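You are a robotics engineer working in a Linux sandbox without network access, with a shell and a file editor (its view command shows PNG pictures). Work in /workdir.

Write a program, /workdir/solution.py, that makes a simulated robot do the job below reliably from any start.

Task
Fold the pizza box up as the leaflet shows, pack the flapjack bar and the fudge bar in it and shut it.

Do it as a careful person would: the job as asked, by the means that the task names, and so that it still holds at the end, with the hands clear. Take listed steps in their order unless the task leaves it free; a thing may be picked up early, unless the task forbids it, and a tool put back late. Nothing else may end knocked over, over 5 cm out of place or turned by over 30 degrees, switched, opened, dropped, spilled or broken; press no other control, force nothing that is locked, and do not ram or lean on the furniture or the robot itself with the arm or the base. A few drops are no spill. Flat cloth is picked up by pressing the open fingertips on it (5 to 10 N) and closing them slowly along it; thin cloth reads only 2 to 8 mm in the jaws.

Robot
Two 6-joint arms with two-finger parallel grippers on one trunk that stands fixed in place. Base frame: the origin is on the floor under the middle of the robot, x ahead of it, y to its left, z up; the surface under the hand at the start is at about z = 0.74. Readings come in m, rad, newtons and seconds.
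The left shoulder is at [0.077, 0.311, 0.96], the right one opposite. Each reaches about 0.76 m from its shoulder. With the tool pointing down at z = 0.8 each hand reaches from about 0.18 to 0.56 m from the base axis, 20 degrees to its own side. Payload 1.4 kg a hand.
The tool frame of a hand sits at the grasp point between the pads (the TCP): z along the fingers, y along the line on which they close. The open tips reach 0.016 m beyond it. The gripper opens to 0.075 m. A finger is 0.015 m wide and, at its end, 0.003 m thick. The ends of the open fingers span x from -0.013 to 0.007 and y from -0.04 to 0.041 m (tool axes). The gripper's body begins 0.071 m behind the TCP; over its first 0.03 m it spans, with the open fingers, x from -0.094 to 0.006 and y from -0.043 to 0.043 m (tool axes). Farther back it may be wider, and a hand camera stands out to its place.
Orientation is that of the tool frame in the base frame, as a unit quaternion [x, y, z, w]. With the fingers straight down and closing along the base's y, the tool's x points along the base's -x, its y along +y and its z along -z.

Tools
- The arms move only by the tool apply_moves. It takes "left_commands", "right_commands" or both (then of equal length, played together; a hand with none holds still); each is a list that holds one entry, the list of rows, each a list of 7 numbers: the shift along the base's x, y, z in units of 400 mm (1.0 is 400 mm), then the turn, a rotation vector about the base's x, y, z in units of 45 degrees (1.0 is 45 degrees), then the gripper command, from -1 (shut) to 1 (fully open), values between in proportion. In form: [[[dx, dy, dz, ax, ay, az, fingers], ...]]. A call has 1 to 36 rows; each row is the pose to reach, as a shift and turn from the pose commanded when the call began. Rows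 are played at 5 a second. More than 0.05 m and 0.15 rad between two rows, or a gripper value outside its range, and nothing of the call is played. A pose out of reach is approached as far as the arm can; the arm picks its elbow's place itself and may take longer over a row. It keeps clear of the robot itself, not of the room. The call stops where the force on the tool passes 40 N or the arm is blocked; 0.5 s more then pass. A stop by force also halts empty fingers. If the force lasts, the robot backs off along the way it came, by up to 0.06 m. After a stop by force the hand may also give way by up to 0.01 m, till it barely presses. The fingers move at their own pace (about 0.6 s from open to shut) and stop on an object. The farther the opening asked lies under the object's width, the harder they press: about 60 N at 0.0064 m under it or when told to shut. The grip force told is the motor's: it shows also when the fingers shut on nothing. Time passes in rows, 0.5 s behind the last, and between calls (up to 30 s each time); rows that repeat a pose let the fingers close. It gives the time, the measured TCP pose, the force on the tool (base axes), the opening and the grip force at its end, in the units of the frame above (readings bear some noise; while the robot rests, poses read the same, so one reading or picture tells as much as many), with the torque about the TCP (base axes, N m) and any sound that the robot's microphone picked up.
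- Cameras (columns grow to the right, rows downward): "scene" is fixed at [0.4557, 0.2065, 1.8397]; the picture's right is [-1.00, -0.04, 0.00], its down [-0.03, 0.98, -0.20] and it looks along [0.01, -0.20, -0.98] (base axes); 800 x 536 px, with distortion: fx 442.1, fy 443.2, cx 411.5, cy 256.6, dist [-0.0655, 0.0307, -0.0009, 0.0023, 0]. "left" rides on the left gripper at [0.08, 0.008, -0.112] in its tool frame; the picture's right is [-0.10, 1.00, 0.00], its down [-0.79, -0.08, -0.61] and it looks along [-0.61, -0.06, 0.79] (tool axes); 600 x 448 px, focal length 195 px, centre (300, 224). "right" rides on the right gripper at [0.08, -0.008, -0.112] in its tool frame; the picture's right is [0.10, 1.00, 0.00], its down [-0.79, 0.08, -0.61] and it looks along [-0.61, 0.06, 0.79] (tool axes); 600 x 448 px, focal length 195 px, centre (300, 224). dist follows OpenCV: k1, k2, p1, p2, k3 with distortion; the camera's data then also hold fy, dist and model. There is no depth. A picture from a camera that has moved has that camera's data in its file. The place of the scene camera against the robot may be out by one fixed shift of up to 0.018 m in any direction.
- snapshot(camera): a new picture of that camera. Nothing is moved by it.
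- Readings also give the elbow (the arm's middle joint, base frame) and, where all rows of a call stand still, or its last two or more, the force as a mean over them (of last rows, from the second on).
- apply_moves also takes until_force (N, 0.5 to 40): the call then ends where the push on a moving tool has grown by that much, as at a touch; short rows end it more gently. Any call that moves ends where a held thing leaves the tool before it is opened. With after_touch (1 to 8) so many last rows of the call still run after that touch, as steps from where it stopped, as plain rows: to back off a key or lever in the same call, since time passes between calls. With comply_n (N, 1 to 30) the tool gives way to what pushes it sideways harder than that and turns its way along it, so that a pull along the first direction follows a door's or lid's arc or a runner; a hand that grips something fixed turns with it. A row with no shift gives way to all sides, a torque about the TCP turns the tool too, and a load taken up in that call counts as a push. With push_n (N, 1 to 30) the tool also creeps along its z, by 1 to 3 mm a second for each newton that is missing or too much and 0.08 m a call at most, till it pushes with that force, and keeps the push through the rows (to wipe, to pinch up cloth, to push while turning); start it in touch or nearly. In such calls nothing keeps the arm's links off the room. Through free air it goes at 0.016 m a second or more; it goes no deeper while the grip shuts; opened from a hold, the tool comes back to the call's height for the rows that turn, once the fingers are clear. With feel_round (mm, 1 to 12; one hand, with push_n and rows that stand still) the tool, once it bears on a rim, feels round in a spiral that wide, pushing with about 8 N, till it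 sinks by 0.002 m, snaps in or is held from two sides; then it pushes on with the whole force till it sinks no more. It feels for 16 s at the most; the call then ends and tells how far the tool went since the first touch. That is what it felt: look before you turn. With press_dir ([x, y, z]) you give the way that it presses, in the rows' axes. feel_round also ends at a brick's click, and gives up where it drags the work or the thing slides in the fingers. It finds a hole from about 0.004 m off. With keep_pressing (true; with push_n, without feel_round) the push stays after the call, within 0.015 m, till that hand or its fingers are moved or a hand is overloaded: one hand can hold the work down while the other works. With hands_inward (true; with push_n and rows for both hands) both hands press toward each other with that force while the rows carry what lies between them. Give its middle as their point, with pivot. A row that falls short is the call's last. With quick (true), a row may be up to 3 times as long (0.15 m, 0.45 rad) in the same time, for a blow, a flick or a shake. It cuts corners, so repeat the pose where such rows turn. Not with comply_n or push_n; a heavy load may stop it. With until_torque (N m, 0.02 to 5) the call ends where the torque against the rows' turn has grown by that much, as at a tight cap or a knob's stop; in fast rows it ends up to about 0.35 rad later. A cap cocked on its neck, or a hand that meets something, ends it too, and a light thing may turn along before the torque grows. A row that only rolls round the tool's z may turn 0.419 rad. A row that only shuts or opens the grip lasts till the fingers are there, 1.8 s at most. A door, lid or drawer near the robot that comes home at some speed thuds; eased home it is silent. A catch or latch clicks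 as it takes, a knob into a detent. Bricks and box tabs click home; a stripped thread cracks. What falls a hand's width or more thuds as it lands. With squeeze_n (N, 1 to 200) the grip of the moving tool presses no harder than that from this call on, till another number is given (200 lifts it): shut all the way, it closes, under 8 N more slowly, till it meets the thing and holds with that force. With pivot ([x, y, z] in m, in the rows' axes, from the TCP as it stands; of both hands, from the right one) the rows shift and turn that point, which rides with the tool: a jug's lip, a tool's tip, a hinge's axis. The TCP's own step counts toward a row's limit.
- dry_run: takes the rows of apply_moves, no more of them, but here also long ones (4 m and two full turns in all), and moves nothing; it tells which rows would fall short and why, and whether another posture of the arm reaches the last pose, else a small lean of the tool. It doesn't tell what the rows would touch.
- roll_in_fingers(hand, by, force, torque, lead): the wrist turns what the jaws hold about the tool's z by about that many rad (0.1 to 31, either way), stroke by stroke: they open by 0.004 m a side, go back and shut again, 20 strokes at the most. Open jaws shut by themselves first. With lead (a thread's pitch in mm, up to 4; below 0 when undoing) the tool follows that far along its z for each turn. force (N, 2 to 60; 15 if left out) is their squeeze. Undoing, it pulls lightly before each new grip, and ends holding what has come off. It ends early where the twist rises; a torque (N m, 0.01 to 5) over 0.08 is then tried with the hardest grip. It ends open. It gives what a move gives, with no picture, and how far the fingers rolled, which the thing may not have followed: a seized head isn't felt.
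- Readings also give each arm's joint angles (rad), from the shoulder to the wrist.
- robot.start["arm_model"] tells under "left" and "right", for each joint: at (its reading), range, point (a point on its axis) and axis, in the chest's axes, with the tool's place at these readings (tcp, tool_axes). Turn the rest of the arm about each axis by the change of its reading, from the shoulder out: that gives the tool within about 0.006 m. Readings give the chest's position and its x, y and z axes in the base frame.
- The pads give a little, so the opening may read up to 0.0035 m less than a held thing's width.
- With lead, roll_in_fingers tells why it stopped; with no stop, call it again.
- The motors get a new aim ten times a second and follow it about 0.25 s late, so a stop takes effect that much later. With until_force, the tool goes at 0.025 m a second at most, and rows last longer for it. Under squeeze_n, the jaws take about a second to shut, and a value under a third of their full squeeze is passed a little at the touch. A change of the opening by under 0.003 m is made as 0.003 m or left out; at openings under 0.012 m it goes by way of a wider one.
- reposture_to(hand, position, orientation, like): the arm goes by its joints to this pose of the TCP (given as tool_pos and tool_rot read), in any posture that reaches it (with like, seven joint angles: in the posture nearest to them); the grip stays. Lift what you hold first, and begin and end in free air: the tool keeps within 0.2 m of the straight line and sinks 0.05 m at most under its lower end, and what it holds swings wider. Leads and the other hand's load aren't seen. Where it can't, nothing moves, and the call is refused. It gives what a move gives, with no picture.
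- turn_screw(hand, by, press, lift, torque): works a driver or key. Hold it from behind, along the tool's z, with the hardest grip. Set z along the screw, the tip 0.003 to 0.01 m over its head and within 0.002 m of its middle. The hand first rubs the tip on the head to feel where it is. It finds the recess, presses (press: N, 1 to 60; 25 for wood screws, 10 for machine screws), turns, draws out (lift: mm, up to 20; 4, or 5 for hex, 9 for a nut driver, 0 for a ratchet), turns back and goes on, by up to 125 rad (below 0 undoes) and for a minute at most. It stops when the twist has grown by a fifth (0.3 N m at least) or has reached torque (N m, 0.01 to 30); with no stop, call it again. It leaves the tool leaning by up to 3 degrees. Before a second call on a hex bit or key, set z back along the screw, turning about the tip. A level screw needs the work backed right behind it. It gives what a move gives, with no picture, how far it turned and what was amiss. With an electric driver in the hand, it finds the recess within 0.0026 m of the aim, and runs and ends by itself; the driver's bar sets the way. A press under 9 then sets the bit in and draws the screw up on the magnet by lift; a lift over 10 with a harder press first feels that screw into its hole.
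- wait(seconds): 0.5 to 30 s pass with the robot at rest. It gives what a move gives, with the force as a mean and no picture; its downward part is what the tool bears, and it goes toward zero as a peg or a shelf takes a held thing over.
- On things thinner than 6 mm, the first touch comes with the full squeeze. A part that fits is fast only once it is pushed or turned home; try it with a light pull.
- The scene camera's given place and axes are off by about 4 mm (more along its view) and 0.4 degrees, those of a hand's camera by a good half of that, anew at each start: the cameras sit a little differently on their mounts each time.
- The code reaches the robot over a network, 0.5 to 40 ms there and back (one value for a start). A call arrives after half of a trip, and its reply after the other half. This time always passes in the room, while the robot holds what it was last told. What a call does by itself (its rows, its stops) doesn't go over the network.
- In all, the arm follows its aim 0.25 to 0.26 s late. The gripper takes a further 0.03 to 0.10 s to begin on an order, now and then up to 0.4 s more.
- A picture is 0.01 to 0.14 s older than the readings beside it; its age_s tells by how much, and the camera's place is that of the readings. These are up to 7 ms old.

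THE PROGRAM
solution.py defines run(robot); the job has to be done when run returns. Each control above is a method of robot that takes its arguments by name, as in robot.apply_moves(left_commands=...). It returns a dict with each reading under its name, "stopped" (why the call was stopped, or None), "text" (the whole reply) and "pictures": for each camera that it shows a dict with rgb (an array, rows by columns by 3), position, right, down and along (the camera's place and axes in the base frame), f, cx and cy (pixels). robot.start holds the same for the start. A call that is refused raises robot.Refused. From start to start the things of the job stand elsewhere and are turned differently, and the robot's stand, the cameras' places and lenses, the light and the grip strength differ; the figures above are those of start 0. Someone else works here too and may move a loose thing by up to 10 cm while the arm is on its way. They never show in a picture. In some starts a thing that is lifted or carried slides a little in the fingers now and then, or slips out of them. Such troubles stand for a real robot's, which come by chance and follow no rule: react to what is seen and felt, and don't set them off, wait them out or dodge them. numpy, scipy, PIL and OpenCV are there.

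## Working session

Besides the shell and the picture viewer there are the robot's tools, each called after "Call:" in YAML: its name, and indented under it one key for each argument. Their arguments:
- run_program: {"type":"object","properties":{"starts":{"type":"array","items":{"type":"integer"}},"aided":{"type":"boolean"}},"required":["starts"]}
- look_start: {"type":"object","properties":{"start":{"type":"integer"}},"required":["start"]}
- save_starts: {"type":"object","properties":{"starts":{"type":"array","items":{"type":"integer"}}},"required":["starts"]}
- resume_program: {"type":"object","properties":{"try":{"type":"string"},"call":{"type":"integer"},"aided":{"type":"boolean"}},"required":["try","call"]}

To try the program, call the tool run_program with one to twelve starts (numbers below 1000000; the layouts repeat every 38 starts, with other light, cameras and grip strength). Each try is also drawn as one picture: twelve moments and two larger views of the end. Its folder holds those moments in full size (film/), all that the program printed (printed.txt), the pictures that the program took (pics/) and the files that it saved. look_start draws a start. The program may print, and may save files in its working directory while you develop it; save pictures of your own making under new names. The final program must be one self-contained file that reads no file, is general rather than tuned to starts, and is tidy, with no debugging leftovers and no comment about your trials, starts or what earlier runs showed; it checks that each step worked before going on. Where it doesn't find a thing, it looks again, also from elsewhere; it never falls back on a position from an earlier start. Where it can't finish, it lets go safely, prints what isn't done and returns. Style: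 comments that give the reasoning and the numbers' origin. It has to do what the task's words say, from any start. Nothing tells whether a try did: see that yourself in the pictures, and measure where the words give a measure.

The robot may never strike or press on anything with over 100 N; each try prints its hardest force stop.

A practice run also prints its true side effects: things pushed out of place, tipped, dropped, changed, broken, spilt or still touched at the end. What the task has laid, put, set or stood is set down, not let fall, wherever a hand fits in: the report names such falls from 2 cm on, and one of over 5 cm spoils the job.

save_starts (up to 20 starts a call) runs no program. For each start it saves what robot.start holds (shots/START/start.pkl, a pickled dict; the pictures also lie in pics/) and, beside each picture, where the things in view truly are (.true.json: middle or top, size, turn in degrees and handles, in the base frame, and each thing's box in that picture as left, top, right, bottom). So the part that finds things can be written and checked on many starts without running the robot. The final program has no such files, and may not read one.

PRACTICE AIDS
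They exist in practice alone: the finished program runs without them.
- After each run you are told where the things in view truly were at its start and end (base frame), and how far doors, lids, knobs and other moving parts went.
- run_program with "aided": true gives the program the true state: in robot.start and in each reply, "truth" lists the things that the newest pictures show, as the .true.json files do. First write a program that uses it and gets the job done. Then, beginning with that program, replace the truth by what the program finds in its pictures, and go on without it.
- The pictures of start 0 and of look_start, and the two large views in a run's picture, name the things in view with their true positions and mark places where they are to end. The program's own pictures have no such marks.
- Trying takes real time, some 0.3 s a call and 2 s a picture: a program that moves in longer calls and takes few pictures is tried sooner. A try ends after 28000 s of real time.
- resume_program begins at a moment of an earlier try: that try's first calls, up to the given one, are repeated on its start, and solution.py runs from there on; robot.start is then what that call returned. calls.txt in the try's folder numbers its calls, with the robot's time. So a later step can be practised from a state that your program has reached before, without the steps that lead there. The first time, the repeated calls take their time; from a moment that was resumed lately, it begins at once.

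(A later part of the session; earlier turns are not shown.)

```bash
cd /workdir; cat src/f_fold.py
```

```text
KEEP,GIVE=0.65,12.
# flap: the crease it turns about, its length, where along the crease the fingers may go
FLAPS={'side+':('side+',53.,(-70,70)),'side-':('side-',53.,(-70,70)),'wing+':('wing+',45.3,(-285,-208)),'wing-':('wing-',45.3,(-285,-208)),
       'flap':('flap',44.9,(-52,52)),'inner':('top',59.2,(-24,24)),'front':('front',59.,(-60,60))}
def crease_frame(st,name,along=0):
    """A point of the crease, and the direction across it, away from the parent panel."""
    parent,p,d,_=PANELS[name]; R,t=st.frames()[parent]; d=np.array([*d,0.]); p=np.array([*p,0.])+abs(d[[1,0,2]])*along
    return t+R@p,R@d
def with_angles(st,angles):
    st=st.copy(); st.ang.update(angles); return st
def bent(name,angle): return {'top':angle/2,'inner':angle/2} if name=='inner' else {name:angle}
def bend(st,name): return st.ang['top']+st.ang['inner'] if name=='inner' else st.ang[name]
def arc(r,degrees): return r*heading(degrees)[:2]
class Jaws:
    """A hand whose jaws close across a level crease. Places are (out from the crease, up from the card's middle); lean > 0 tips the hand the way the flap folds."""
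    def __init__(s,st,crease,h,sign,along,pitch):
        s.h,s.sign=h,sign; s.p,out=crease_frame(st,crease,along); s.out=unit(out*[1,1,0]); s.axis=cross(s.out,Z); s.p[2]=TABLE+THICK/2
        y=s.out*sign; s.R=rot(y,pitch)@np.array([cross(y,-Z),y,-Z]).T; s.tip=TIP-X*10*ramp(s.R[2,0],-0.1,0.1)
    def pose(s,which,place,lean,w,f=(0,0),grip=None):
        """which: -1 puts the inner fingertip at the place, 1 the outer one, 0 the point between them."""
        return Pt(s.p+s.out*place[0]+Z*place[1],rot(s.axis,lean)@s.R,w,s.tip+Y*which*s.sign*w/2,s.out*f[0]+Z*f[1],grip)
    def pin(s,d,lean,w,press=0,grip=None,up=0): return s.pose(-1,(-d,THICK/2+up),lean,w,(0,-press),grip)
    def place(s,p): return np.array([(p-s.p)@s.out,p[2]-s.p[2]])
def rate(b,h,keys,others=(None,)):
    m=np.inf
    for pt,card,touch in keys:
        for other in others:
            m=min(m,b.spare(h,pt,card,touch,other))
            if m<-15: return m
    return min(m,12)+0.1*min(m,40)
# ---------------------------------------------------------------- folding a flap with one hand
MOST_LEAN=46.
def pinch_steps(L,d,start,goal,lean0=0.):
    """(flap angle, lean of the hand, opening) while one fingertip pins the card d inside the crease and the other carries the flap's edge round."""
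    out=[]; A=np.array([-d,THICK/2]); lean=lean0
    for th in np.r_[np.arange(start,goal,1.),goal]:
        E=arc(L,th)-A; psi,far=azimuth(E),np.linalg.norm(E)
        if not out: overlap=far*np.sin(np.radians(psi-lean0))
        stuck=psi-np.degrees(np.arcsin(min(overlap/far,1)))
        lean=max(lean,min(max(min(stuck,lean+1) if th-lean<58 else lean0,th-78 if th>78 else lean0),MOST_LEAN))
        if lean>=MOST_LEAN and th-lean<40: out.append((th,lean,out[-1][2])); break
        w=max(far*np.cos(np.radians(psi-lean))+THICK/2*abs(np.sin(np.radians(th-lean))),0)
        if th>90+lean: w=(d*np.sin(np.radians(th))+THICK)/np.sin(np.radians(th-lean))
        out.append((th,lean,w))
    return np.array(out)
def farthest(name): return {'inner':28,'side+':36,'side-':36}.get(name,40)
def plan_pinch(b,st,name,draws=100):
    crease,L,span=FLAPS[name]; now=bend(st,name); touch=(name,crease,PANELS[crease][0])
    cards=[Card(with_angles(st,bent(name,a))) for a in(now,max(now,45),135)]
    def score(h,sign,along,pitch):
        J=Jaws(st,crease,h,sign,along,pitch); d=OPEN-7-L
        keys=[(J.pin(d,MOST_LEAN,62),cards[1],touch),(J.pin(d,-2,OPEN),cards[0],touch),(J.pin(20,0,OPEN,up=70),cards[0],touch),(J.pin(farthest(name),MOST_LEAN,20),cards[2],touch)]
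        return rate(b,h,keys)-0.12*abs(pitch)-abs(along-np.mean(span))*0.02+min(b.room.on_table(J.p-J.out*15)-10,0)
    return search(score,list(HANDS),[1,-1],span,(-40,40),draws=draws)
# (lean, spare opening) for the catch of a flat flap's edge: with -2 degrees one tip is on the card and the other on the table
CATCHES=((-3.8,7),(-2.5,7),(-5.,7),(-1.2,7),(-3.2,9),(-6.,7))
def pinch_pass(b,name,how,goal,press,squeeze,hold=0,catch=CATCHES[0]):
    crease,L,_=FLAPS[name]; st=b.est.box(); J=Jaws(st,crease,*how); h=J.h; now=bend(st,name)
    lean0=catch[0]+2*ramp(now,2,8); d=min(OPEN-catch[1]-L*np.cos(np.radians(now)),farthest(name)); S=pinch_steps(L,d,now,goal,lean0); w0=min(S[0,2]+14,OPEN)
    high=L*np.sin(np.radians(now))+12; above=J.pin(d,lean0,w0,up=high)
    if np.linalg.norm(b.aim[h].point(above.at)-above.point())>60: b.travel(h,J.pin(d,lean0,w0,up=high+20))
    b.go(h,above,step=15,free=True,squeeze_n=200)
    off=(above.point()-b.here(h).point(above.at))*[1,1,0]
    rows=b.path(h,[J.pin(d,lean0,w0,up=-3).but(off*0.7)],step=12); rows+=rows[-1:]+between(rows[-1],J.pin(d,lean0,w0,press,up=-3),12); rows+=rows[-1:]
    rows+=between(rows[-1],J.pin(d,lean0,S[0,2],press,S[0,2]-20,up=-3),2.7); rows+=rows[-1:]*3
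    caught=True; lean=lean0
    if now<8:
        b.play({h:rows},again=2,squeeze_n=squeeze); rows=[]; rep(b,h,'catch'); caught=b.width(h)>S[0,2]-11 and b.last[h+'_finger_force']>5
        if caught: d=b.width(h)+1-L; S=pinch_steps(L,d,now,goal,lean0)
    if caught:
        t=np.r_[0,np.cumsum(np.maximum(abs(np.diff(S[:,1]))/np.where(S[1:,1]<8,3.5,6),abs(np.diff(S[:,2]))/4))+1e-6]
        for k in np.linspace(0,t[-1],int(t[-1])+2)[1:]:
            th,lean,w=(np.interp(k,t,S[:,i]) for i in range(3)); rows.append(J.pin(d,lean,w,press,max(w-20+12*ramp(th,100,135),0),up=-3-lean/12))
        b.play({h:rows},again=2,carry_on=S[-1,0]>100,squeeze_n=squeeze); rep(b,h,'d%.0f %s'%(d,I(S[-1])))
        if hold and (b.last[h+'_finger_force']>3 or S[-1,0]>100): b.wait(hold)
    b.go(h,J.pin(d,lean,OPEN,press*0.5),J.pin(d,lean*0.6,OPEN,3),J.pin(d,0,OPEN,up=max(high,L*np.sin(np.radians(min(KEEP*(S[-1,0]-GIVE),90)))+14)),step=15,spin=8,squeeze_n=200)
def fold_flap(b,name,least,most=145):
    r=plan_pinch(b,b.est.box(),name); log(name,fmt(r)); how=r[1]; h=how[0]; misses=0
    for g in HANDS: let_go(b,g)
    make_way(b,OTHER[h]); b.travel(h,Jaws(b.est.box(),FLAPS[name][0],*how).pin(15,0,OPEN,up=30+40*(name=='inner'))); peek(b,h)
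    for k in range(8):
        now=bend(b.est.box(),name)
        if now>least: return
        if now<3: pinch_pass(b,name,how,min(50,most),21,11,1,CATCHES[misses%6]); misses+=1
        elif now<20: pinch_pass(b,name,how,min(70,most),21,10,hold=2)
        else: pinch_pass(b,name,how,most,21,11,hold=6)
        peek(b,h)
# ---------------------------------------------------------------- holding the card down
HOLD=18.
def leaning(h,p,tilt,side,roll):
    az=azimuth(p-shoulder(h)); return rot(heading(az),side)@pointing(az,tilt,roll)
def hold_pose(st,h,u,v,tilt,side,roll,up=0,press=0):
    p=st.c+st.R@[u,v,THICK]; R=leaning(h,p,tilt,side,roll)
    return Pt(p+Z*up,R,0,TIP-X*10*ramp(R[2,0],-0.1,0.1),-Z*press)
def plan_hold(b,st,h,span,cards,others,draws=120,first=None):
    def score(u,v,*lean):
        pt=hold_pose(st,h,u,v,*lean); keys=[(pt,c,('base','back','lid','front')) for c in cards]
        m=rate(b,h,keys[:1],others)
        if m>-15: m=min(m,rate(b,h,keys[1:]+[(pt.but(Z*65),cards[0],())]))
        return m-0.05*np.hypot(*lean[:2])-0.25*max(np.hypot(*lean[:2])-22,0)-0.01*abs(lean[2])+min(b.room.on_table(pt.point())-20,0)
    if first is not None and score(*first)>4: return score(*first),first
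    return search(score,span,(-65,65),(-15,38),(-30,30),(-100,100),draws=2*draws)
def hold_down(b,h,how):
    if b.holding.get(h)==how: return
    let_go(b,h); st=b.est.box(); b.travel(h,hold_pose(st,h,*how,up=65))
    down=hold_pose(st,h,*how,press=HOLD); b.go(h,hold_pose(st,h,*how,up=6),down,down,step=14,again=1); b.holding[h]=how; rep(b,h,'hold')
def let_go(b,h):
    if b.holding.pop(h,None) is not None: pt=b.aim[h].but(f=(0,0,0)); b.go(h,pt,pt.but(Z*65),step=20)
def make_way(b,h):
    let_go(b,h)
    if not b.at_rest(h): b.travel(h,rest_pose(h))
def with_holder(b,st,plan,span,usual,draws=120):
    """The better of the two ways to share the work between the hands: (score, working hand's arguments, holding hand's). The first key is where the work begins."""
    best=(-np.inf,None,None)
    for h in (usual,OTHER[usual]):
        if best[0]>9: break
        score,how,keys=plan(h); score-=3*(h!=usual)
        if score>max(best[0],-15):
            q0,q1=(inverse(h,p.tcp,p.R) for p in(rest_pose(h),keys[0][0]))
            others=[b.balls(h,k[0]) for k in keys]+[arm_balls(h,q0+(q1-q0)*t,OPEN) for t in(0.4,0.7)]
            held=plan_hold(b,st,OTHER[h],span,[k[1] for k in keys[1::2]],others,draws,b.holding.get(OTHER[h]))
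            best=max(best,(min(score,held[0]+3),how,held[1]),key=lambda f:f[0])
        elif score>best[0]: best=(score,how,None)
    return best
def take_hold(b,h,hold):
    let_go(b,h)
    if b.holding.get(OTHER[h])!=hold: let_go(b,OTHER[h]); make_way(b,h)
    hold_down(b,OTHER[h],hold)
def follow(b,h,pts,shift=None,step=9,most=25,**kw):
    """Go through the poses, aiming off by `shift`; return the shift that also makes up for the error now left."""
    shift=np.zeros(3) if shift is None else shift
    b.go(h,*(p.but(shift,grip=p.grip) for p in pts),step=step,again=1,carry_on=True,**kw); err=pts[-1].point()-b.here(h).point(pts[-1].at); b.err=err; b.err_t=b.last['time_s']
    shift=shift+0.9*err; return shift*min(1,most/np.linalg.norm(shift))
def settle(b,h,pt,shift,times=2,**kw):
    for _ in range(times):
        if np.linalg.norm(b.err)>2.5: shift=follow(b,h,[pt,pt],shift,**kw)
    return shift
# ---------------------------------------------------------------- pushing a raised flap right over
def push_pose(J,L,angle,lean,gap=0,push=0):
    """Shut fingers against a flap's outer face: its edge bears on the finger's tapered back until the flap is the steeper of the two, then the tip bears on the flap."""
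    face=max(angle,104+lean); tip=arc(L,angle)-arc(15,face)+arc(1.3+3*np.cos(np.radians(face-90-lean)),face-90)
    return J.pose(0,tip+[gap,0],lean,0,arc(push,angle+90))
def plan_push(b,st,name,goal,usual,draws=100):
    crease,L,span=FLAPS[name]; now=st.ang[name]; cards=[Card(with_angles(st,{name:a})) for a in(now,min(goal,100),goal)]
    def keys(h,sign,along,pitch,lean):
        J=Jaws(st,crease,h,sign,along,pitch); first=push_pose(J,L,now,lean,gap=10)
        return [(first.but(Z*45),cards[0],()),(first,cards[0],(name,)),(push_pose(J,L,min(goal,100),lean),cards[1],(name,)),(push_pose(J,L,goal,lean),cards[2],(name,'lid'))]
    def plan(h):
        score,how=search(lambda *x:rate(b,h,keys(h,*x))-0.05*abs(x[2])-0.03*abs(x[1]-np.mean(span))-0.08*abs(x[3]+8)-0.25*max(x[3]+50-now,0),[1,-1],span,(-40,40),(-30,30),draws=draws)
        return score,[h]+how,keys(h,*how)
    return with_holder(b,st,plan,{'s':(-140,130),'w':(-190,-105),'f':(-200,-20)}[name[0]],usual,draws)
def push_over(b,name,goal,force=0,seconds=5,usual='right'):
    r=plan_push(b,b.est.box(),name,goal,usual); log('push',name,fmt(r),'hold',I(r[2] or 0)); _,(*how,lean),hold=r; h=how[0]; crease,L,_=FLAPS[name]; take_hold(b,h,hold)
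    st=b.est.box(); b.travel(h,push_pose(Jaws(st,crease,*how),L,st.ang[name],lean,gap=10).but(Z*45)); peek(b,h)
    st=b.est.box(); J=Jaws(st,crease,*how); now=st.ang[name]; pose=lambda a,**k:push_pose(J,L+3,a,lean,**k); most=4.; free=min(goal,130)
    shift=follow(b,h,[pose(now,gap=10)],step=14)
    rows=[pose(a,push=most*min(0.3+(a-now)/70,1)) for a in np.linspace(now,free,int((free-now)/10)+2)]
    shift=follow(b,h,rows,shift*0.7,most=12); rep(b,h,'pushed')
    if goal>free:
        rows=[pose(a,push=most) for a in np.linspace(free,goal,4)[1:]]
        if force: b.go(h,*(pt.but(shift*[1,1,0],f=(-0.3*J.out-Z)*force*k/3) for k,pt in enumerate(rows,1)),step=6,again=1)
        else: shift=follow(b,h,rows,shift*0.7,step=6,most=12); settle(b,h,rows[-1],shift,most=14)
    else: settle(b,h,rows[-1],shift,most=14)
    rep(b,h,'settled')
    if seconds: b.wait(seconds); rep(b,h,'held')
    b.go(h,*[pose(a,push=most*(a-100)/60) for a in(130,105) if a<goal],pose(85,gap=3),pose(85,gap=3).but(Z*50),step=14); peek(b,h)
# ---------------------------------------------------------------- the ears
SHUT=BALLS[BALLS[:,4]!=0]
EAR_ARM=43.
def ear_touch(st,name,angle,h,tilt,side,roll,low,twist):
    """Shut fingers against the outer face of an ear: the fingertip's place, the tool's axes, the way to push, and where on the ear they bear (from its crease, above the side's)."""
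    su,sv=(1 if name[0]=='f' else -1),(1 if name[-1]=='+' else -1)
    R=rot(Z,-su*sv*twist*(angle-70))@leaning(h,st.c+st.R@[88.2*su,86.6*sv,0],tilt,side,roll)
    F,t=with_angles(st,{name:angle}).frames()[name]; L=(SHUT[:,:3]-TIP+4*X)@R.T@F; r=SHUT[:,3]
    along,up=EAR_ARM+su*L[:,0],low+sv*L[:,1]
    deep=np.where((along<60+0.7*r)&(up<51+0.7*r),L[:,2]+r,-99); i=deep.argmax(); soft=np.exp((deep-deep[i])/2)
    return t+F@[(88.2+EAR_ARM)*su,(86.6+low)*sv,-deep[i]-THICK/2],R,unit(F[:,2]*[1,1,0]),soft@along/soft.sum(),soft@up/soft.sum(),deep[i]
def ear_pose(st,name,angle,*how,gap=0,up=0,push=0):
    p,R,n=ear_touch(st,name,angle,*how)[:3]
    return Pt(p-n*gap+Z*up,R,0,TIP-4*X,n*push)
def plan_ear(b,st,name,draws=100):
    touch=(name,); start=st.ang[name]; cards=[Card(with_angles(st,{name:a})) for a in(start,70,140)]
    def keys(*how): return [(ear_pose(st,name,start,*how,gap=9,up=55),cards[0],()),(ear_pose(st,name,start+8,*how),cards[0],touch),(ear_pose(st,name,70,*how),cards[1],touch),(ear_pose(st,name,140,*how),cards[2],touch)]
    def tipping(*how):
        """A push high on the ear and near its crease tips the side wall instead of folding the ear."""
        bear=np.array([ear_touch(st,name,a,*how)[3:] for a in(20,130)])
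        return [9,4]@np.maximum(bear[:,1]/np.maximum(bear[:,0],10)-0.8,0)+0.25*np.maximum(bear[:,2]-12,0).sum()
    def plan(h):
        score,how=search(lambda *x:rate(b,h,keys(h,*x))-tipping(h,*x)-0.04*np.hypot(*x[:2]),(-20,45),(-35,35),(-100,100),(18,30),(0,0.9),draws=draws)
        return score,[h]+how,keys(h,*how)
    return with_holder(b,st,plan,(-140,70) if name[0]=='f' else (-70,125),'left' if name[0]=='f' else 'right',draws)
def fold_ear(b,name,goal=142):
    r=plan_ear(b,b.est.box(),name); log(name,fmt(r),'%.1f'%r[1][-1],'hold',I(r[2] or 0)); _,how,hold=r; h=how[0]; take_hold(b,h,hold)
    st=b.est.box(); b.travel(h,ear_pose(st,name,st.ang[name],*how,gap=9,up=55)); peek(b,h)
    st=b.est.box(); start=st.ang[name]; pose=lambda a,**k:ear_pose(st,name,a,*how,**k)
    rows=b.path(h,[pose(start,gap=9,up=55),pose(start,gap=9),pose(start)],step=14)
    rows+=[pose(a,push=0.5+1.5*a/140,up=np.interp(a,[0,70,140],[0,6,-5])) for a in np.linspace(start,goal,int((goal-start)/10)+2)[1:]]
    shift=follow(b,h,rows,step=15,most=12); rep(b,h,'swept'); settle(b,h,rows[-1],shift,most=12); rep(b,h,'settled'); b.wait(2)
    b.go(h,pose(120,push=1),pose(100),pose(80,gap=3),pose(80,gap=3,up=55),step=14); peek(b,h)
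# ---------------------------------------------------------------- the front wall
def curled(total):
    """The three creases of the front as the inner wall goes round."""
    front=np.interp(total,[35,70,110,150,180,210,270],[0,10,42,72,82,87,90]); top=min(0.52*(total-front),90)
    return {'front':front,'top':top,'inner':total-front-top}
def curl_pose(J,total,scoop,gap=0,squeeze=0):
    a=curled(total); under=max(total,104+scoop); over=np.interp(total,[170,270],[16,24])
    tip=arc(53,a['front'])+arc(6.9,a['front']+a['top'])+arc(52.3,total)-arc(over,under)+arc(np.interp(total,[100,170],[3.5,1.3]),under-90)
    if tip[1]<0.5: tip+=arc((0.5-tip[1])/np.sin(np.radians(under)),under)
    force=[np.interp(total,[30,70,110,148,180,210,240,270],v) for v in([0,-2.3,-2.4,-1.3,0,-0.5,-2.5,-2.5],[0,0.8,-0.8,-2.2,-4.5,-6,-5,-3])]
    lean=np.interp(total,[85,140,215,270],[scoop,-15,-15,0])
    wall=(1.3-tip@arc(1,a['front']-90))/np.cos(np.radians(lean+90-a['front']))
    w=np.interp(total,[100,150],[0,62]) if total<165 else min(wall+np.interp(total,[165,205],[24,0]),62)
    return J.pose(-1,tip+[gap,0],lean,w,force,w-squeeze)
def rim_pose(st,h,v,*lean,u=86.,up=0,press=0): return hold_pose(st,h,u,v,*lean,up=52+up,press=press).but(w=3)
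def plan_press(b,st,h,other,draws=100):
    card=Card(with_angles(st,curled(270))); touch=('top','inner','front','fear+','fear-')
    def score(*x): return rate(b,h,[(rim_pose(st,h,*x),card,touch),(rim_pose(st,h,*x,up=35),card,())],[other])-0.08*np.hypot(*x[1:3])-0.02*abs(x[0])
    return search(score,(-68,68),(-15,38),(-30,30),(-100,100),draws=draws)
def plan_roll(b,st,draws=100):
    touch=('front','top','inner','fear+','fear-'); now=bend(st,'inner'); stages=(now,110,165,215,270); cards=[Card(with_angles(st,curled(a))) for a in stages]
    def keys(h,sign,along,pitch,scoop):
        J=Jaws(st,'front',h,sign,along,pitch); first=curl_pose(J,now,scoop,gap=18)
        return [(first.but(Z*50),cards[0],()),(first,cards[0],touch)]+[(curl_pose(J,a,scoop),c,touch) for a,c in zip(stages[1:],cards[1:])]
    def plan(h):
        best=(-np.inf,)
        for span in((-45,-20),(20,45)):
            score,how=search(lambda *x:rate(b,h,keys(h,*x))-0.1*abs(x[2])-0.1*(x[3]+40),[1,-1],span,(-40,40),(-40,-22),draws=draws*2//3)
            if score>-15: score=min(score,plan_press(b,st,OTHER[h],b.balls(h,keys(h,*how)[-1][0]),draws)[0]+3)
            best=max(best,(score,[h]+how,keys(h,*how)),key=lambda f:f[0])
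        return best
    return with_holder(b,st,plan,(-42,10),'left',draws)
def roll_over(b):
    r=plan_roll(b,b.est.box()); log('roll',fmt(r),I(r[2] or 0)); _,(*how,scoop),hold=r; h=how[0]; take_hold(b,h,hold)
    st=b.est.box(); b.travel(h,curl_pose(Jaws(st,'front',*how),bend(st,'inner'),scoop,gap=18).but(Z*50,f=(0,0,0))); peek(b,h)
    st=b.est.box(); J=Jaws(st,'front',*how); last=bend(st,'inner')
    shift=follow(b,h,[curl_pose(J,last,scoop,gap=18).but(f=(0,0,0))],step=14)
    for a in(80,115,148,180,205):
        shift=follow(b,h,[curl_pose(J,t,scoop) for t in np.linspace(last,a,6)[1:]],shift*0.7,step=8 if a<100 else 3,most=12,squeeze_n=20); rep(b,h,str(a)); last=a
    shift=shift*[1,1,0]
    b.go(h,*(J.pose(1,(1.3,z),lean,w,(-2,-7)).but(shift) for w,z,lean in((32,36,-10),(25,26,-5),(20,18,0))),step=3,again=3,carry_on=True); rep(b,h,'down')
    seat_tabs(b,h,J,shift)
def seat_tabs(b,h,J,shift):
    pt=J.pose(1,(1.3,16),0,9).but(shift/2,grip=0); b.go(h,*[pt]*6,again=2,carry_on=True,squeeze_n=55); rep(b,h,'hard')
    middle=J.place(b.here(h).point(J.tip))[0]; g=OTHER[h]; b.clicks=0
    clamp=J.pose(0,(middle,10),0,9,(0,-8)); b.go(h,clamp,clamp,clamp,again=1,carry_on=True,squeeze_n=200); rep(b,h,'eased')
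    for n in('front','top','inner'): b.est.expect(n,{'front':90,'top':74,'inner':106}[n],1)
    let_go(b,g); r=plan_press(b,b.est.box(),g,b.balls(h),200); how=r[1]; log('press',fmt(r))
    b.travel(g,rim_pose(b.est.box(),g,*how,up=35)); peek(b,g); st=b.est.box()
    for u in(86,88.5,83.5):
        over=rim_pose(st,g,*how,u=u,up=7); shift=settle(b,g,over,follow(b,g,[over],step=14,most=10),most=10)*[1,1,0]; rep(b,g,'over')
        for f in(15,30):
            pt=rim_pose(st,g,*how,u=u,press=f).but(shift); b.go(g,pt,pt,pt,again=1); rep(b,g,str(f))
        if b.clicks<2: b.go(h,*[clamp.but(w=14)]*3); rep(b,h,'loose')
        if b.clicks>=2: break
        b.go(h,*[clamp]*3); b.go(g,over)
    b.go(g,over,rim_pose(st,g,*how,up=50))
    b.go(h,J.pose(0,(middle,16),0,26),J.pose(0,(middle,85),0,26),step=14); peek(b,h)
```

```bash
cd /workdir; cat src/g_place.py src/h_lid.py src/i_bars.py; cat dev/dbg.py dev/e.py dev/off.py dev/mk.sh dev/brief.sh dev/show.sh dev/ck.py dev/t10.py
```

```text
# ---------------------------------------------------------------- moving the box about
def placed(st,x,y,yaw): return State([x,y,TABLE],rot(Z,yaw),st.ang)
def place_of(st): return np.array([*st.c[:2],azimuth(st.R[:,0])])
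def wall_pose(st,name,h,sign,along,pitch,slant,w=30,up=0):
    """The jaws astride a standing wall, 17 mm down from its top."""
    a=st.ang[name]; return Jaws(st,name,h,sign,along,pitch).pose(0,arc(36,a)+[0,up],a-90+slant,w)
def plan_shift(b,st,goal,draws=100):
    walls=[n for n in('side+','side-') if st.ang[n]>55]; here=place_of(st); best=(-np.inf,)
    for part in(1,0.7,0.45,0.25):
        states=[st,placed(st,*(here+(goal-here)*part))]; cards=[Card(s) for s in states]
        def score(name,*how):
            keys=[(wall_pose(s,name,*how,up=up),c,(name,)) for up in(0,45) for s,c in zip(states,cards)]
            return rate(b,how[0],keys)-0.05*abs(how[3])-0.25*abs(how[4])-0.03*abs(how[2])
        value,how=search(score,walls,list(HANDS),[1,-1],(-55,55),(-45,45),(-15,20),draws=draws)
        best=max(best,(min(value,3)+part,how,part),key=lambda f:f[0])
        if value>3: break
    return best
def shift_box(b,goal):
    goal=np.array(goal,float)
    for _ in range(4):
        st=b.est.box(); here=place_of(st)
        if np.linalg.norm((goal-here)*[1,1,3])<18: return
        r=plan_shift(b,st,goal); log('shift',I(here),'->',I(goal),fmt(r),r[1][0],r[2]); _,how,part=r; h=how[1]
        for g in HANDS: let_go(b,g)
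        make_way(b,OTHER[h]); b.travel(h,wall_pose(st,*how,w=45,up=45)); peek(b,h)
        st=b.est.box(); here=place_of(st); grasp=wall_pose(st,*how)
        b.go(h,wall_pose(st,*how,w=45,up=45),grasp,step=14,free=True); shut=grasp.but(w=0)
        b.play({h:between(grasp,shut,4)+[shut]*3},squeeze_n=12); rep(b,h,'grasp')
        n=int(np.linalg.norm((goal-here)*[1,1,4])*part/14)+2; states=[placed(st,*(here+(goal-here)*part*t)) for t in np.linspace(0,1,n)]
        rows=[wall_pose(s,*how,w=0,up=4) for s in states]; b.play({h:rows+[wall_pose(states[-1],*how,w=0)]*2}); rep(b,h,'there')
        b.go(h,wall_pose(states[-1],*how,w=30),wall_pose(states[-1],*how,w=45,up=45),step=12,squeeze_n=200)
        x,y,yaw=place_of(states[-1])
        for i,v,sd in((0,x,8),(1,y,8),(5,np.radians(yaw),0.06)): b.est.put(i,v,sd)
        peek(b,h)
# ---------------------------------------------------------------- the back wall and the lid
def raised(total): return {'back':min(total,90),'lid':max(total-90,0)}
def wing_pose(st,total,goal,name,h,sign,reach,first,last,w=24,out=0):
    """The jaws astride a standing wing. They close along the back crease, so the wing may pivot between the pads as the lid rises."""
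    F,t=with_angles(st,{**raised(total),name:90}).frames()[name]; p=t+F@[-144.6-reach,np.sign(PANELS[name][1][1])*(82+28),0]
    y=st.R[:,1]*sign; R=rot(st.R[:,1],first+(last-first)*total/goal)@np.array([cross(y,-Z),y,-Z]).T
    return Pt(p-R[:,2]*out,R,w,(-3,0,4))
def plan_raise(b,st,goal,draws=100):
    stages=(0,goal/2,goal); cards=[Card(with_angles(st,raised(a))) for a in stages]
    def keys(name,*how):
        return [(wing_pose(st,0,goal,name,*how,w=36,out=50),cards[0],()),*((wing_pose(st,a,goal,name,*how),c,(name,)) for a,c in zip(stages,cards)),(wing_pose(st,goal*0.6,goal,name,*how,w=36,out=45),Card(with_angles(st,raised(goal*0.6))),())]
    def plan(h):
        score,(name,*how)=search(lambda name,*x:rate(b,h,keys(name,h,*x))-0.03*abs(x[3]-x[2]-goal),['wing+','wing-'],[1,-1],(75,125),(-35,15),(goal-55,goal-30),draws=draws)
        return score,[h,name]+how,keys(name,h,*how)
    return with_holder(b,st,plan,(15,62),'right',draws)
def raise_lid(b,goal=65):
    r=plan_raise(b,b.est.box(),goal); log('raise',fmt(r),r[1][1],I(r[2] or 0)); _,(h,name,*how),hold=r; take_hold(b,h,hold)
    pose=lambda a,**k:wing_pose(st,a,goal,name,h,*how,**k)
    st=b.est.box(); b.travel(h,pose(0,w=36,out=50)); peek(b,h); st=b.est.box()
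    b.go(h,pose(0,w=36,out=50),pose(0,w=28),step=14,free=True); shut=pose(0,w=0)
    b.play({h:between(pose(0,w=28),shut,4)+[shut]*3},squeeze_n=8); rep(b,h,'grasp')
    b.go(h,*(pose(a,w=0) for a in np.linspace(0,goal,20)[1:]),step=16,again=1); rep(b,h,'up'); b.wait(5); rep(b,h,'held')
    b.go(h,*(pose(a,w=0) for a in np.linspace(goal,goal*0.6,8)[1:]),step=16); rep(b,h,'back')
    b.go(h,pose(goal*0.6,w=30),pose(goal*0.6,w=36,out=45),step=14,squeeze_n=200); peek(b,h)
def lid_pose(J,total,first,last,gap=0,push=0,back=0):
    """Shut fingers behind the lid, 25 mm from its front edge."""
    lean=np.interp(total,[70,150],[first,last]); face=max(total,104+lean)
    tip=arc(53,min(total,90))+arc(173,total)-arc(25,face)+arc(1.3+3*np.cos(np.radians(face-90-lean)),face-90)
    return J.pose(0,tip+[gap+back,0],lean,0,arc(push,total+90))
def lid_angle(st): return st.ang['back']+st.ang['lid']
def plan_swing(b,st,h,stages,draws=100):
    now=lid_angle(st); cards=[Card(st)]+[Card(with_angles(st,raised(a))) for a in stages]
    def keys(sign,along,pitch,*lean):
        J=Jaws(st,'back',h,sign,along,pitch); first=lid_pose(J,now,*lean,gap=20)
        return [(first.but(Z*45),cards[0],()),(first,cards[0],('lid','flap'))]+[(lid_pose(J,a,*lean),c,NAMES) for a,c in zip(stages,cards[1:])]
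    score,how=search(lambda *x:rate(b,h,keys(*x))-0.04*abs(x[1])-0.03*abs(x[2])-0.04*abs(x[4])-0.2*max(x[3]+55-now,0),[1,-1],(-50,50),(-45,45),(-45,5),(-35,25),draws=draws)
    return score,[h]+how,keys(*how)
def swing(b,h,how,stages):
    *how,first,last=how; st=b.est.box(); J=Jaws(st,'back',h,*how); pose=lambda a,**k:lid_pose(J,a,first,last,**k)
    b.travel(h,pose(lid_angle(st),gap=20).but(Z*45)); peek(b,h); st=b.est.box(); J=Jaws(st,'back',h,*how); now=lid_angle(st)
    shift=follow(b,h,[pose(now,gap=20)],step=14)
    for a in stages:
        shift=follow(b,h,[pose(t,push=1) for t in np.linspace(now,a,int((a-now)/5)+2)[1:]],shift*0.7,step=14 if a<150 else 7,most=10); now=a; rep(b,h,str(a))
    return pose
def stand_lid(b,goal=112):
    st=b.est.box(); r=with_holder(b,st,lambda h:plan_swing(b,st,h,(75,goal)),(15,62),'right'); log('stand',fmt(r),I(r[2] or 0)); _,(h,*how),hold=r; take_hold(b,h,hold)
    pose=swing(b,h,how,(75,goal)); b.wait(5); rep(b,h,'held')
    b.go(h,*(pose(a) for a in np.linspace(goal,55,8)),pose(55,gap=20),pose(55,gap=20).but(Z*45),step=18); peek(b,h)
def shut_lid(b):
    for k in HANDS: let_go(b,k)
    st=b.est.box(); r=max((plan_swing(b,st,h,(95,120,145,180)) for h in HANDS),key=lambda f:f[0]); log('shut',fmt(r)); h,*how=r[1]; make_way(b,OTHER[h])
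    pose=swing(b,h,how,(95,120,145)); peek(b,h); b.x=(h,how); save(b,'145'); now=145; shift=np.zeros(3)
    for a in(155,163,168,173,180):
        shift=follow(b,h,[pose(t,push=1) for t in np.linspace(now,a,3)[1:]],shift*0.7,step=7,most=8); now=a; rep(b,h,str(a))
    for f in(6,14):
        pt=pose(180,push=f); b.go(h,pt,pt,pt); rep(b,h,'f%d'%f)
    b.wait(5); peek(b,h); b.go(h,pose(180),pose(180).but(Z*15),step=5); rep(b,h,'eased'); b.go(h,pose(165),pose(140)); b.wait(3); peek(b,h)
# ---------------------------------------------------------------- the bars
def bar_pose(place,floor,h,sign,along,pitch,slant,w,up=0):
    """The jaws across a bar that lies at (x, y, heading), the lower fingertip 3 mm above what it lies on."""
    a=heading(place[2]); y=cross(Z,a)*sign; R=rot(a,slant)@rot(y,pitch)@np.array([cross(y,-Z),y,-Z]).T
    low=(SHUT[:,:3]@R[2]+SHUT[:,4]*BAR[1]/2*R[2,1]-SHUT[:,3]).min(); at=np.array([-2.,0,9])
    return Pt([*(place[:2]+a[:2]*along),floor+3-low+at@R[2]+up],R,w,at)
def slot_place(st,slot,flip):
    """Slots lie 34 mm to either side of the box's middle; `slot` is that side's bearing in the box."""
    yaw=place_of(st)[2]+slot; return np.array([*(st.c+34*heading(yaw))[:2],yaw+90*flip])
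def plan_bar(b,st,name,slots,draws=150):
    card=Card(st); lies=np.array(b.room.bars[name],float); floor=TABLE+THICK
    def score(h,slot,flip,*how):
        goal=slot_place(st,slot,flip); m=np.inf
        for pt,touch in((bar_pose(lies,TABLE,h,*how,OPEN),()),(bar_pose(goal,floor,h,*how,60),('base',)),(bar_pose(goal,floor,h,*how,60,up=75),()),(bar_pose(lies,TABLE,h,*how,OPEN,up=40),())):
            m=min(m,b.spare(h,pt,card,touch,bar=name))
            if m<-15: break
        return min(m,8)-0.04*abs(how[2])-0.3*abs(how[3])-0.15*abs(how[1])
    return max((search(score,[h],list(slots),[1,-1],[1,-1],(-25,25),(-60,60),(-12,12),draws=draws) for h in HANDS),key=lambda f:f[0])
def pack_bar(b,name,slots):
    r=plan_bar(b,b.est.box(),name,slots); log(name,fmt(r)); h,slot,flip,*how=r[1]
    for g in HANDS: let_go(b,g)
    make_way(b,OTHER[h]); lies=np.array(b.room.bars[name],float); pick=lambda w,**k:bar_pose(lies,TABLE,h,*how,w,**k)
    b.travel(h,pick(OPEN,up=60)); vw=peek(b,h); log('bar',I1(find_bar(vw,name)),I(lies))
    shift=follow(b,h,[pick(OPEN,up=25)],step=14); follow(b,h,[pick(OPEN)],shift*0.8,step=10); rep(b,h,'down')
    b.go(h,pick(54),step=5); shut=pick(BAR[1]).but(grip=30); b.go(h,*[shut]*6,squeeze_n=5); rep(b,h,'grip')
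    del b.room.bars[name]; st=b.est.box(); goal=slot_place(st,slot,flip); put=lambda w,**k:bar_pose(goal,TABLE+THICK,h,*how,w,**k)
    carry=lambda pt:pt.but(grip=30)
    b.go(h,carry(pick(48,up=75)),step=14); b.play({h:[carry(p) for p in b.route(h,put(48,up=75))[1]]}); rep(b,h,'over'); peek(b,h)
    goal=slot_place(b.est.box(),slot,flip); b.go(h,carry(put(48,up=75)),carry(put(48,up=12)),carry(put(48,up=-2)),carry(put(48,up=-2)),step=10); rep(b,h,'set')
    b.go(h,put(60),put(60),put(60,up=80),step=12,squeeze_n=200); b.room.bars[name]=goal; vw=peek(b,h); log('bar',I1(find_bar(vw,name)),I(goal))
    return slot
import pickle,builtins,os,time
np.set_printoptions(suppress=True,linewidth=200,precision=1)
_f=open('out.txt','w')
def log(*a): builtins.print(*a,file=_f,flush=True)
def I(v): return ','.join('%.0f'%x for x in np.ravel(v)).replace('-0','0')
def I1(v): return ','.join('%.1f'%x for x in np.ravel(v))
def tdict(r): return {t['name'].replace('pizza box ',''):t for t in r.get('truth',[])}
def tang(r):
    T=tdict(r); return {n:T[m]['now'] for n,m in TRUE.items() if m in T}
def truth_state(r):
    T=tdict(r)
    if 'pizza box' not in T: return None
    c=np.array(T['pizza box']['centre'])*1000; a=T['pizza box']['yaw']-90
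    st=State([c[0],c[1],740],rot(Z,a),tang(r)); st.tilt=T['pizza box']['tilt']
    A=[];Bq=[]
    for n in('front','back','side+','side-'):
        if TRUE[n] in T: A.append([*PANELS[n][1],0]); Bq.append(np.array(T[TRUE[n]]['pivot'])*1000)
    if len(A)>=3 and st.tilt<1:
        A=np.array(A+[[0,0,0]]);Bq=np.array(Bq+[c]); a=A[:,0]+1j*A[:,1]; b=Bq[:,0]+1j*Bq[:,1]
        th=np.angle(((b-b.mean())*np.conj(a-a.mean())).sum()); cc=b.mean()-a.mean()*np.exp(1j*th)
        st.c[:2]=cc.real,cc.imag; st.R=turn([0,0,th])
    return st
_was={}
def tstr(r):
    st=truth_state(r); out=[]
    for k,v in tang(r).items():
        if abs(v-_was.get(k,0))>=1.5: out.append('%s=%.0f'%(k,v)); _was[k]=v
    if st:
        B=np.r_[st.c[:2],azimuth(st.R[:,0])]
        if (abs(B-_was.get('B',0))>[4,4,2]).any(): out.append('B'+I(B)); _was['B']=B
        if st.tilt: out.append('TILT%s'%st.tilt)
    return ' '.join(out)
def rep(b,h,tag='',at=None):
    st=b.est.box(); me=b.here(h); aim=b.aim[h]; at=aim.at if at is None else at
    loc=lambda p:(p-st.c)@st.R
    log(tag,h[0],I(loc(me.point(at))),'err',I(loc(me.point(at))-loc(aim.point(at)) if getattr(b,'err_t',0)!=b.last['time_s'] else -b.err@st.R),'F',I(np.array(b.last[h+'_force'])@st.R),'w%.0f/%.0f'%(b.width(h),b.last[h+'_finger_force']),'|',tstr(b.last))
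def draw(st,vw,sc=1):
    im=cv2.resize(vw.pic['rgb'][...,::-1],None,fx=sc,fy=sc); A=measure(st,vw,st.frames(),3)
    if A is None: return im
    E,q,n,idx,sil,ppm,d,good=A
    for qq,s,g in zip(q,sil,good): cv2.circle(im,tuple(int(x) for x in (qq+0.5)*sc),1,((255,0,0) if s else (255,255,0)) if g else (0,0,255),-1)
    return im
_STD=('stops so far','stopped in row','time_s','left_','right_','chest','right joints','left joints')
def _note(s):
    s.clicks=getattr(s,'clicks',0)+s.last['text'].count('click')
    x=[l for l in s.last['text'].split('\n') if not l.startswith(_STD)]
    if x or s.last['stopped']: log('   !!',(s.last['stopped'] or '')[11:75],[l.replace('hand out of reach, approached as far as the arm can','OOR')[:130] for l in x])
Body.note=_note
_cnt=[0]
def use_truth(b,r=None,sd=0.5):
    st=truth_state(r or b.last)
    if st is None: return
    for i,v,d in((0,st.c[0],sd),(1,st.c[1],sd),(5,np.radians(azimuth(st.R[:,0])),sd/100)): b.est.put(i,v,d)
    for n,a in tang(r or b.last).items(): b.est.expect(n,a,0.3)
def peek(b,name,tag='',truth=True,ranges=(20,14,9,6,4,3)):
    vw=b.look(name)
    if truth: use_truth(b,b.shot)
    ok=b.est.see(vw,ranges); _cnt[0]+=1
    im=draw(b.est.box(),vw); cv2.putText(im,tag,(150,16),0,0.55,(0,255,255),1)
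    cv2.imwrite('v%02d_%s.jpg'%(_cnt[0],name),im); log('  v%d'%_cnt[0],'' if ok else 'FAIL',tstr(b.shot))
    return vw
def save(b,name):
    d={k:v for k,v in b.__dict__.items() if k not in('robot','last','shot')}; est=d.pop('est'); aim=d.pop('aim'); d['room']=d['room'].__dict__
    pickle.dump((d,est.__dict__,{h:a.__dict__ for h,a in aim.items()}),open('ck_%s.pkl'%name,'wb')); log('CHECKPOINT',name,'t',b.last['time_s'])
def load(robot,path,cls=None):
    cls=cls or Body; b=cls.__new__(cls); d,e,aim=pickle.load(open(path,'rb')); b.__dict__.update(d); b.robot=robot; b.last=robot.start
    r=Room.__new__(Room); r.__dict__.update(b.room); b.room=r
    b.est=Belief.__new__(Belief); b.est.__dict__.update(e); b.aim={}
    for h,a in aim.items(): b.aim[h]=Pt.__new__(Pt); b.aim[h].__dict__.update(a)
    return b
def BP(b,u,v,z=0): st=b.est.box(); return st.c+st.R@[u,v,z]
def axes(h,p,z,y,sign=0):
    z=unit(z); y=unit(y-z*(y@z)); best=None
    for s in ((1,-1) if not sign else (sign,)):
        R=np.array([cross(s*y,z),s*y,z]).T; m=abs(inverse(h,p,R)[5])
        if best is None or m<best[0]: best=(m,R,s)
    return best[1],best[2]
def lean(d,deg): return -Z*np.cos(np.radians(deg))+unit(d)*np.sin(np.radians(deg))
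def calib(b,h,u=0,v=0):
    p=BP(b,u,v,110); az=azimuth(p-shoulder(h)); r=np.linalg.norm((p-shoulder(h))[:2]); t=np.clip((r-380)/5,0,40)
    b.go(h,Pt(p,pointing(az,t,-35),75),free=True); peek(b,h,ranges=(30,20,12,8,5,4,3))
    b.go(h,Pt(p-30*Z,pointing(az,t+5,35),75),free=True); peek(b,h)
def away(b,h):
    p=b.aim[h].point(); q=shoulder(h)+heading(SIDE[h]*0)*260; q[2]=930
    b.go(h,b.aim[h].but(Z*max(0,860-p[2]),f=(0,0,0)),Pt(q,pointing(0),b.aim[h].w),free=True)
LAY=pickle.load(open('/workdir/dev/layouts.pkl','rb')); LAY[14]['edge']=(0,175); LAY[29]['edge']=(-45,172); LAY[34]['edge']=(-45,122); LAY[27]['edge']=(-45,125)
def aided(robot):
    b=Body(robot); L=LAY[int(os.getcwd().split('start')[-1])%38]; b.room=Room(L['edge'],L['leaf'],dict(L['bars']))
    b.est.x[:2]=L['box'][:2]; b.est.x[5]=np.radians(L['box'][2]); use_truth(b)
    for h in HANDS: b.travel(h,rest_pose(h))
    return b
def fmt(r): return '%.0f:'%r[0]+','.join(x[0] if isinstance(x,str) else '%.0f'%x for x in r[1])
def calib(b,h,u=0,v=0):
    p=BP(b,u,v,110); az=azimuth(p-shoulder(h)); r=np.linalg.norm((p-shoulder(h))[:2]); t=np.clip((r-380)/5,0,40)
    b.travel(h,Pt(p,pointing(az,t,-35),75)); peek(b,h,ranges=(30,20,12,8,5,4,3))
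    b.travel(h,Pt(p-30*Z,pointing(az,t+5,35),75)); peek(b,h)
def run(robot):
    b=load(robot,'/workdir/runs/049_start26/ck_over.pkl')
    raise_lid(b); stand_lid(b); save(b,'raised')
    slot=pack_bar(b,'flapjack',(0,90,180,270)); pack_bar(b,'fudge',[slot+180]); save(b,'packed')
    shut_lid(b)
import pickle,glob,json,sys,time
exec(''.join(open(f).read() for f in sorted(glob.glob('/workdir/src/[a-y]_*.py'))))
np.set_printoptions(suppress=True,linewidth=200,precision=1)
I=lambda v:','.join('%.0f'%x for x in np.ravel(v))
LAY=pickle.load(open('/workdir/dev/layouts.pkl','rb')); LAY[14]['edge']=(0,175); LAY[29]['edge']=(-45,172); LAY[34]['edge']=(-45,122); LAY[27]['edge']=(-45,125)
class R0: pass
def body(k):
    r=R0(); r.start=pickle.load(open(f'/workdir/shots/{k}/start.pkl','rb')); b=Body(r); L=LAY[k]; b.room=Room(L['edge'],L['leaf'],dict(L['bars']))
    b.est.x[:2]=L['box'][:2]; b.est.x[5]=np.radians(L['box'][2]); b.aim={h:rest_pose(h) for h in HANDS}; return b
def fmt(r): return '%.0f:'%r[0]+','.join(x[0] if isinstance(x,str) else '%.0f'%x for x in r[1])
cd /workdir; cat src/[a-y]_*.py dev/dbg.py dev/e.py > solution.py; python3 -c "import ast;ast.parse(open('solution.py').read())"
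cd /workdir; for d in runs/$1_*; do echo "== ${d##*start}"; grep -v '^  v[0-9]* *$' $d/out.txt; grep -A3 Error $d/printed.txt | tail -2; done
# show.sh [cols scale pattern]: log and pictures of the newest run
cd /workdir; d=$(ls -d runs/* | tail -1); cat $d/out.txt; tail -5 $d/printed.txt | cut -c1-300; f=$(ls $d/v*.jpg 2>/dev/null | tail -n ${3:-6}); [ -n "$f" ] && python3 dev/tile.py view/a.jpg ${1:-3} ${2:-0.8} $f
import sys,re,glob
d=sorted(glob.glob('/workdir/runs/%s_*'%sys.argv[1]))
for r in d:
    calls=[l.split() for l in open(r+'/calls.txt')]; out=[]
    for n,t in re.findall(r'CHECKPOINT (\S+) t ([\d.]+)',open(r+'/out.txt').read()):
        out.append('%s=%s'%(n,[c[0] for c in calls if c[0].isdigit() and abs(float(c[1])-float(t))<0.06][-1]))
    print(r.split('/')[-1],*out)
exec(open('/workdir/dev/off.py').read())
b=body(int(sys.argv[1])); b.room.bars={}
for p in sys.argv[2:]:
    st=placed(b.est.box(),*eval(p)); t=time.time(); out=[]
    for n in('side-','side+'): out.append(n+' '+fmt(plan_pinch(b,st,n))); st.ang[n]=76
    for n in('fear-','fear+','bear-','bear+'):
        r=plan_ear(b,st,n); out.append(n+' '+fmt(r)[:4]); st.ang[n]=82
    out.append('in '+fmt(plan_pinch(b,st,'inner'))); st.ang.update(top=10,inner=5)
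    r=plan_roll(b,st); out.append('roll '+fmt(r)+' '+I(r[2] or 0))
    print(p,' | '.join(out),'%.0fs'%(time.time()-t))
```

```bash
cd /workdir; ls pics view start0/pics runs/050_start26 | head -80; sh dev/brief.sh 050
```

```text
pics:

runs/050_start26:
calls.txt
ck_raised.pkl
film
film.png
out.txt
pics
printed.txt
solution.py
v01_right.jpg
v02_right.jpg
v03_right.jpg
v04_right.jpg
v05_left.jpg
v06_left.jpg
v07_left.jpg

start0/pics:
000_left.json
000_left.png
000_right.json
000_right.png
000_scene.json
000_scene.png

view:
a.jpg
a.png
m0.jpg
m1.jpg
m2.jpg
m3.jpg
tmpl.png
== 26
raise 11:r,w,1,77,-32,29 wing- 33,40,18,8,19
hold l 39,45,0 err 7,5,-3 F 1,2,20 w0/0 | front=90 top=80 inner=99 flap=102 side+=89 side-=89 bear+=78 bear-=78 wing+=92 wing-=90 B407,-120,89
grasp r -221,-80,28 err 1,2,-1 F 0,2,1 w3/11 | 
up r -131,-87,119 err -9,-5,-12 F -7,5,-4 w3/11 | top=78 inner=101 back=25 lid=43 bear+=80 bear-=80 wing-=88 TILT3
held r -126,-86,120 err -4,-4,-12 F -4,1,-3 w3/10 | back=42 lid=29 bear+=85 bear-=85
back r -173,-87,99 err 3,-5,-6 F 2,-6,-3 w3/10 | back=26 lid=20 bear+=81 bear-=81 wing-=90
  v2  back=12 lid=13 bear+=79 bear-=80
stand 11:r,-1,-0,-10,-30,2 40,-11,17,-21,-49
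hold l 49,-8,-1 err 8,3,-4 F 4,3,21 w0/0 | 
  v3  fear+=90
75 r -147,-1,192 err 1,0,-3 F -3,-3,1 w0/36 | lid=62 bear+=81
112 r -36,2,192 err 3,3,-1 F -2,6,-2 w0/37 | lid=19 bear+=79
held r -36,2,192 err 4,1,-2 F -1,3,-1 w0/36 | 
CHECKPOINT raised t 792.7
flapjack 6:l,180,-1,-1,1,-37,0
bar 0.6,432.0,180.0,122.0 431,183,121
down l 302,-23,10 err 1,1,-2 F 0,-1,1 w75/0 | 
grip l 302,-23,9 err 1,2,-3 F 0,-1,1 w48/3 | 
over l -26,7,82 err 8,7,-7 F 12,5,-2 w47/6 | B390,-196,77
set l 7,32,13 err 41,31,1 F 5,6,17 w48/6 | B385,-197,79
bar 0.1,380.0,-176.0,154.0 383,-229,167
fudge -7:l,360,1,-1,-0,-35,-4
```

View /workdir/start0/pics/000_scene.png

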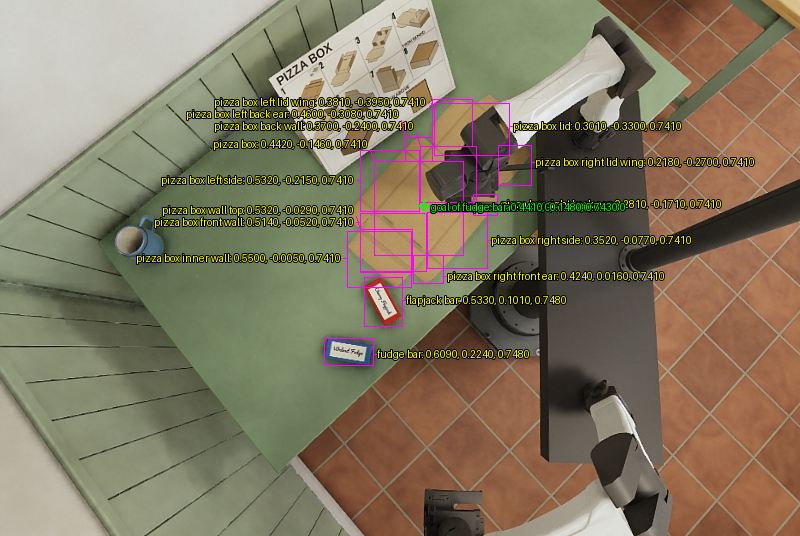

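```bash
cd /workdir; cat dev/leaf.py; ls shots | head -50 | tr '\n' ' '; ls shots/26 shots/26/pics; cat dev/tile.py; cat runs/050_start26/printed.txt | tail -20
```

```text
import pickle,cv2,numpy as np
st=pickle.load(open('shots/27/start.pkl','rb'))
im=st['pictures']['scene']['rgb'][:,:,::-1]
print({k:v for k,v in st['pictures']['scene'].items() if k!='rgb'})
print({k:v for k,v in st['pictures']['left'].items() if k!='rgb'})
cv2.imwrite('view/a.png',cv2.resize(im[0:290,150:470],None,fx=4,fy=4,interpolation=cv2.INTER_CUBIC))
0 1 10 11 12 13 14 15 16 17 18 19 2 20 21 22 23 24 25 26 27 28 29 3 30 31 32 33 34 35 36 37 4 5 6 8 9 shots/26:
pics
start.pkl

shots/26/pics:
000_left.json
000_left.png
000_left.true.json
000_right.json
000_right.png
000_right.true.json
000_scene.json
000_scene.png
000_scene.true.json
import sys,cv2,numpy as np,os
# tile.py out cols scale files...
out,cols,sc=sys.argv[1],int(sys.argv[2]),float(sys.argv[3])
ims=[]
for f in sys.argv[4:]:
    im=cv2.imread(f); im=cv2.resize(im,None,fx=sc,fy=sc,interpolation=cv2.INTER_AREA if sc<1 else cv2.INTER_CUBIC)
    cv2.putText(im,os.path.basename(f)[:-4],(4,16),0,0.55,(0,255,255),1); ims.append(im)
H=max(i.shape[0] for i in ims);W=max(i.shape[1] for i in ims)
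ims=[cv2.copyMakeBorder(i,0,H-i.shape[0],0,W-i.shape[1],0) for i in ims]
while len(ims)%cols: ims.append(np.zeros_like(ims[0]))
cv2.imwrite(out,np.vstack([np.hstack(ims[i:i+cols]) for i in range(0,len(ims),cols)]),[1,92])
Traceback (most recent call last):
  File "solution.py", line 1181, in run
    slot=pack_bar(b,'flapjack',(0,90,180,270)); pack_bar(b,'fudge',[slot+180]); save(b,'packed')
                                                ~~~~~~~~^^^^^^^^^^^^^^^^^^^^^^
  File "solution.py", line 1073, in pack_bar
    b.travel(h,pick(OPEN,up=60)); vw=peek(b,h); log('bar',I1(find_bar(vw,name)),I(lies))
    ~~~~~~~~^^^^^^^^^^^^^^^^^^^^
  File "solution.py", line 687, in travel
    if lack<-14: raise Stuck('no clear way for the %s arm'%h)
                 ^^^^^^^^^^^^^^^^^^^^^^^^^^^^^^^^^^^^^^^^^^^^
<run_path>.Stuck: no clear way for the left arm
```

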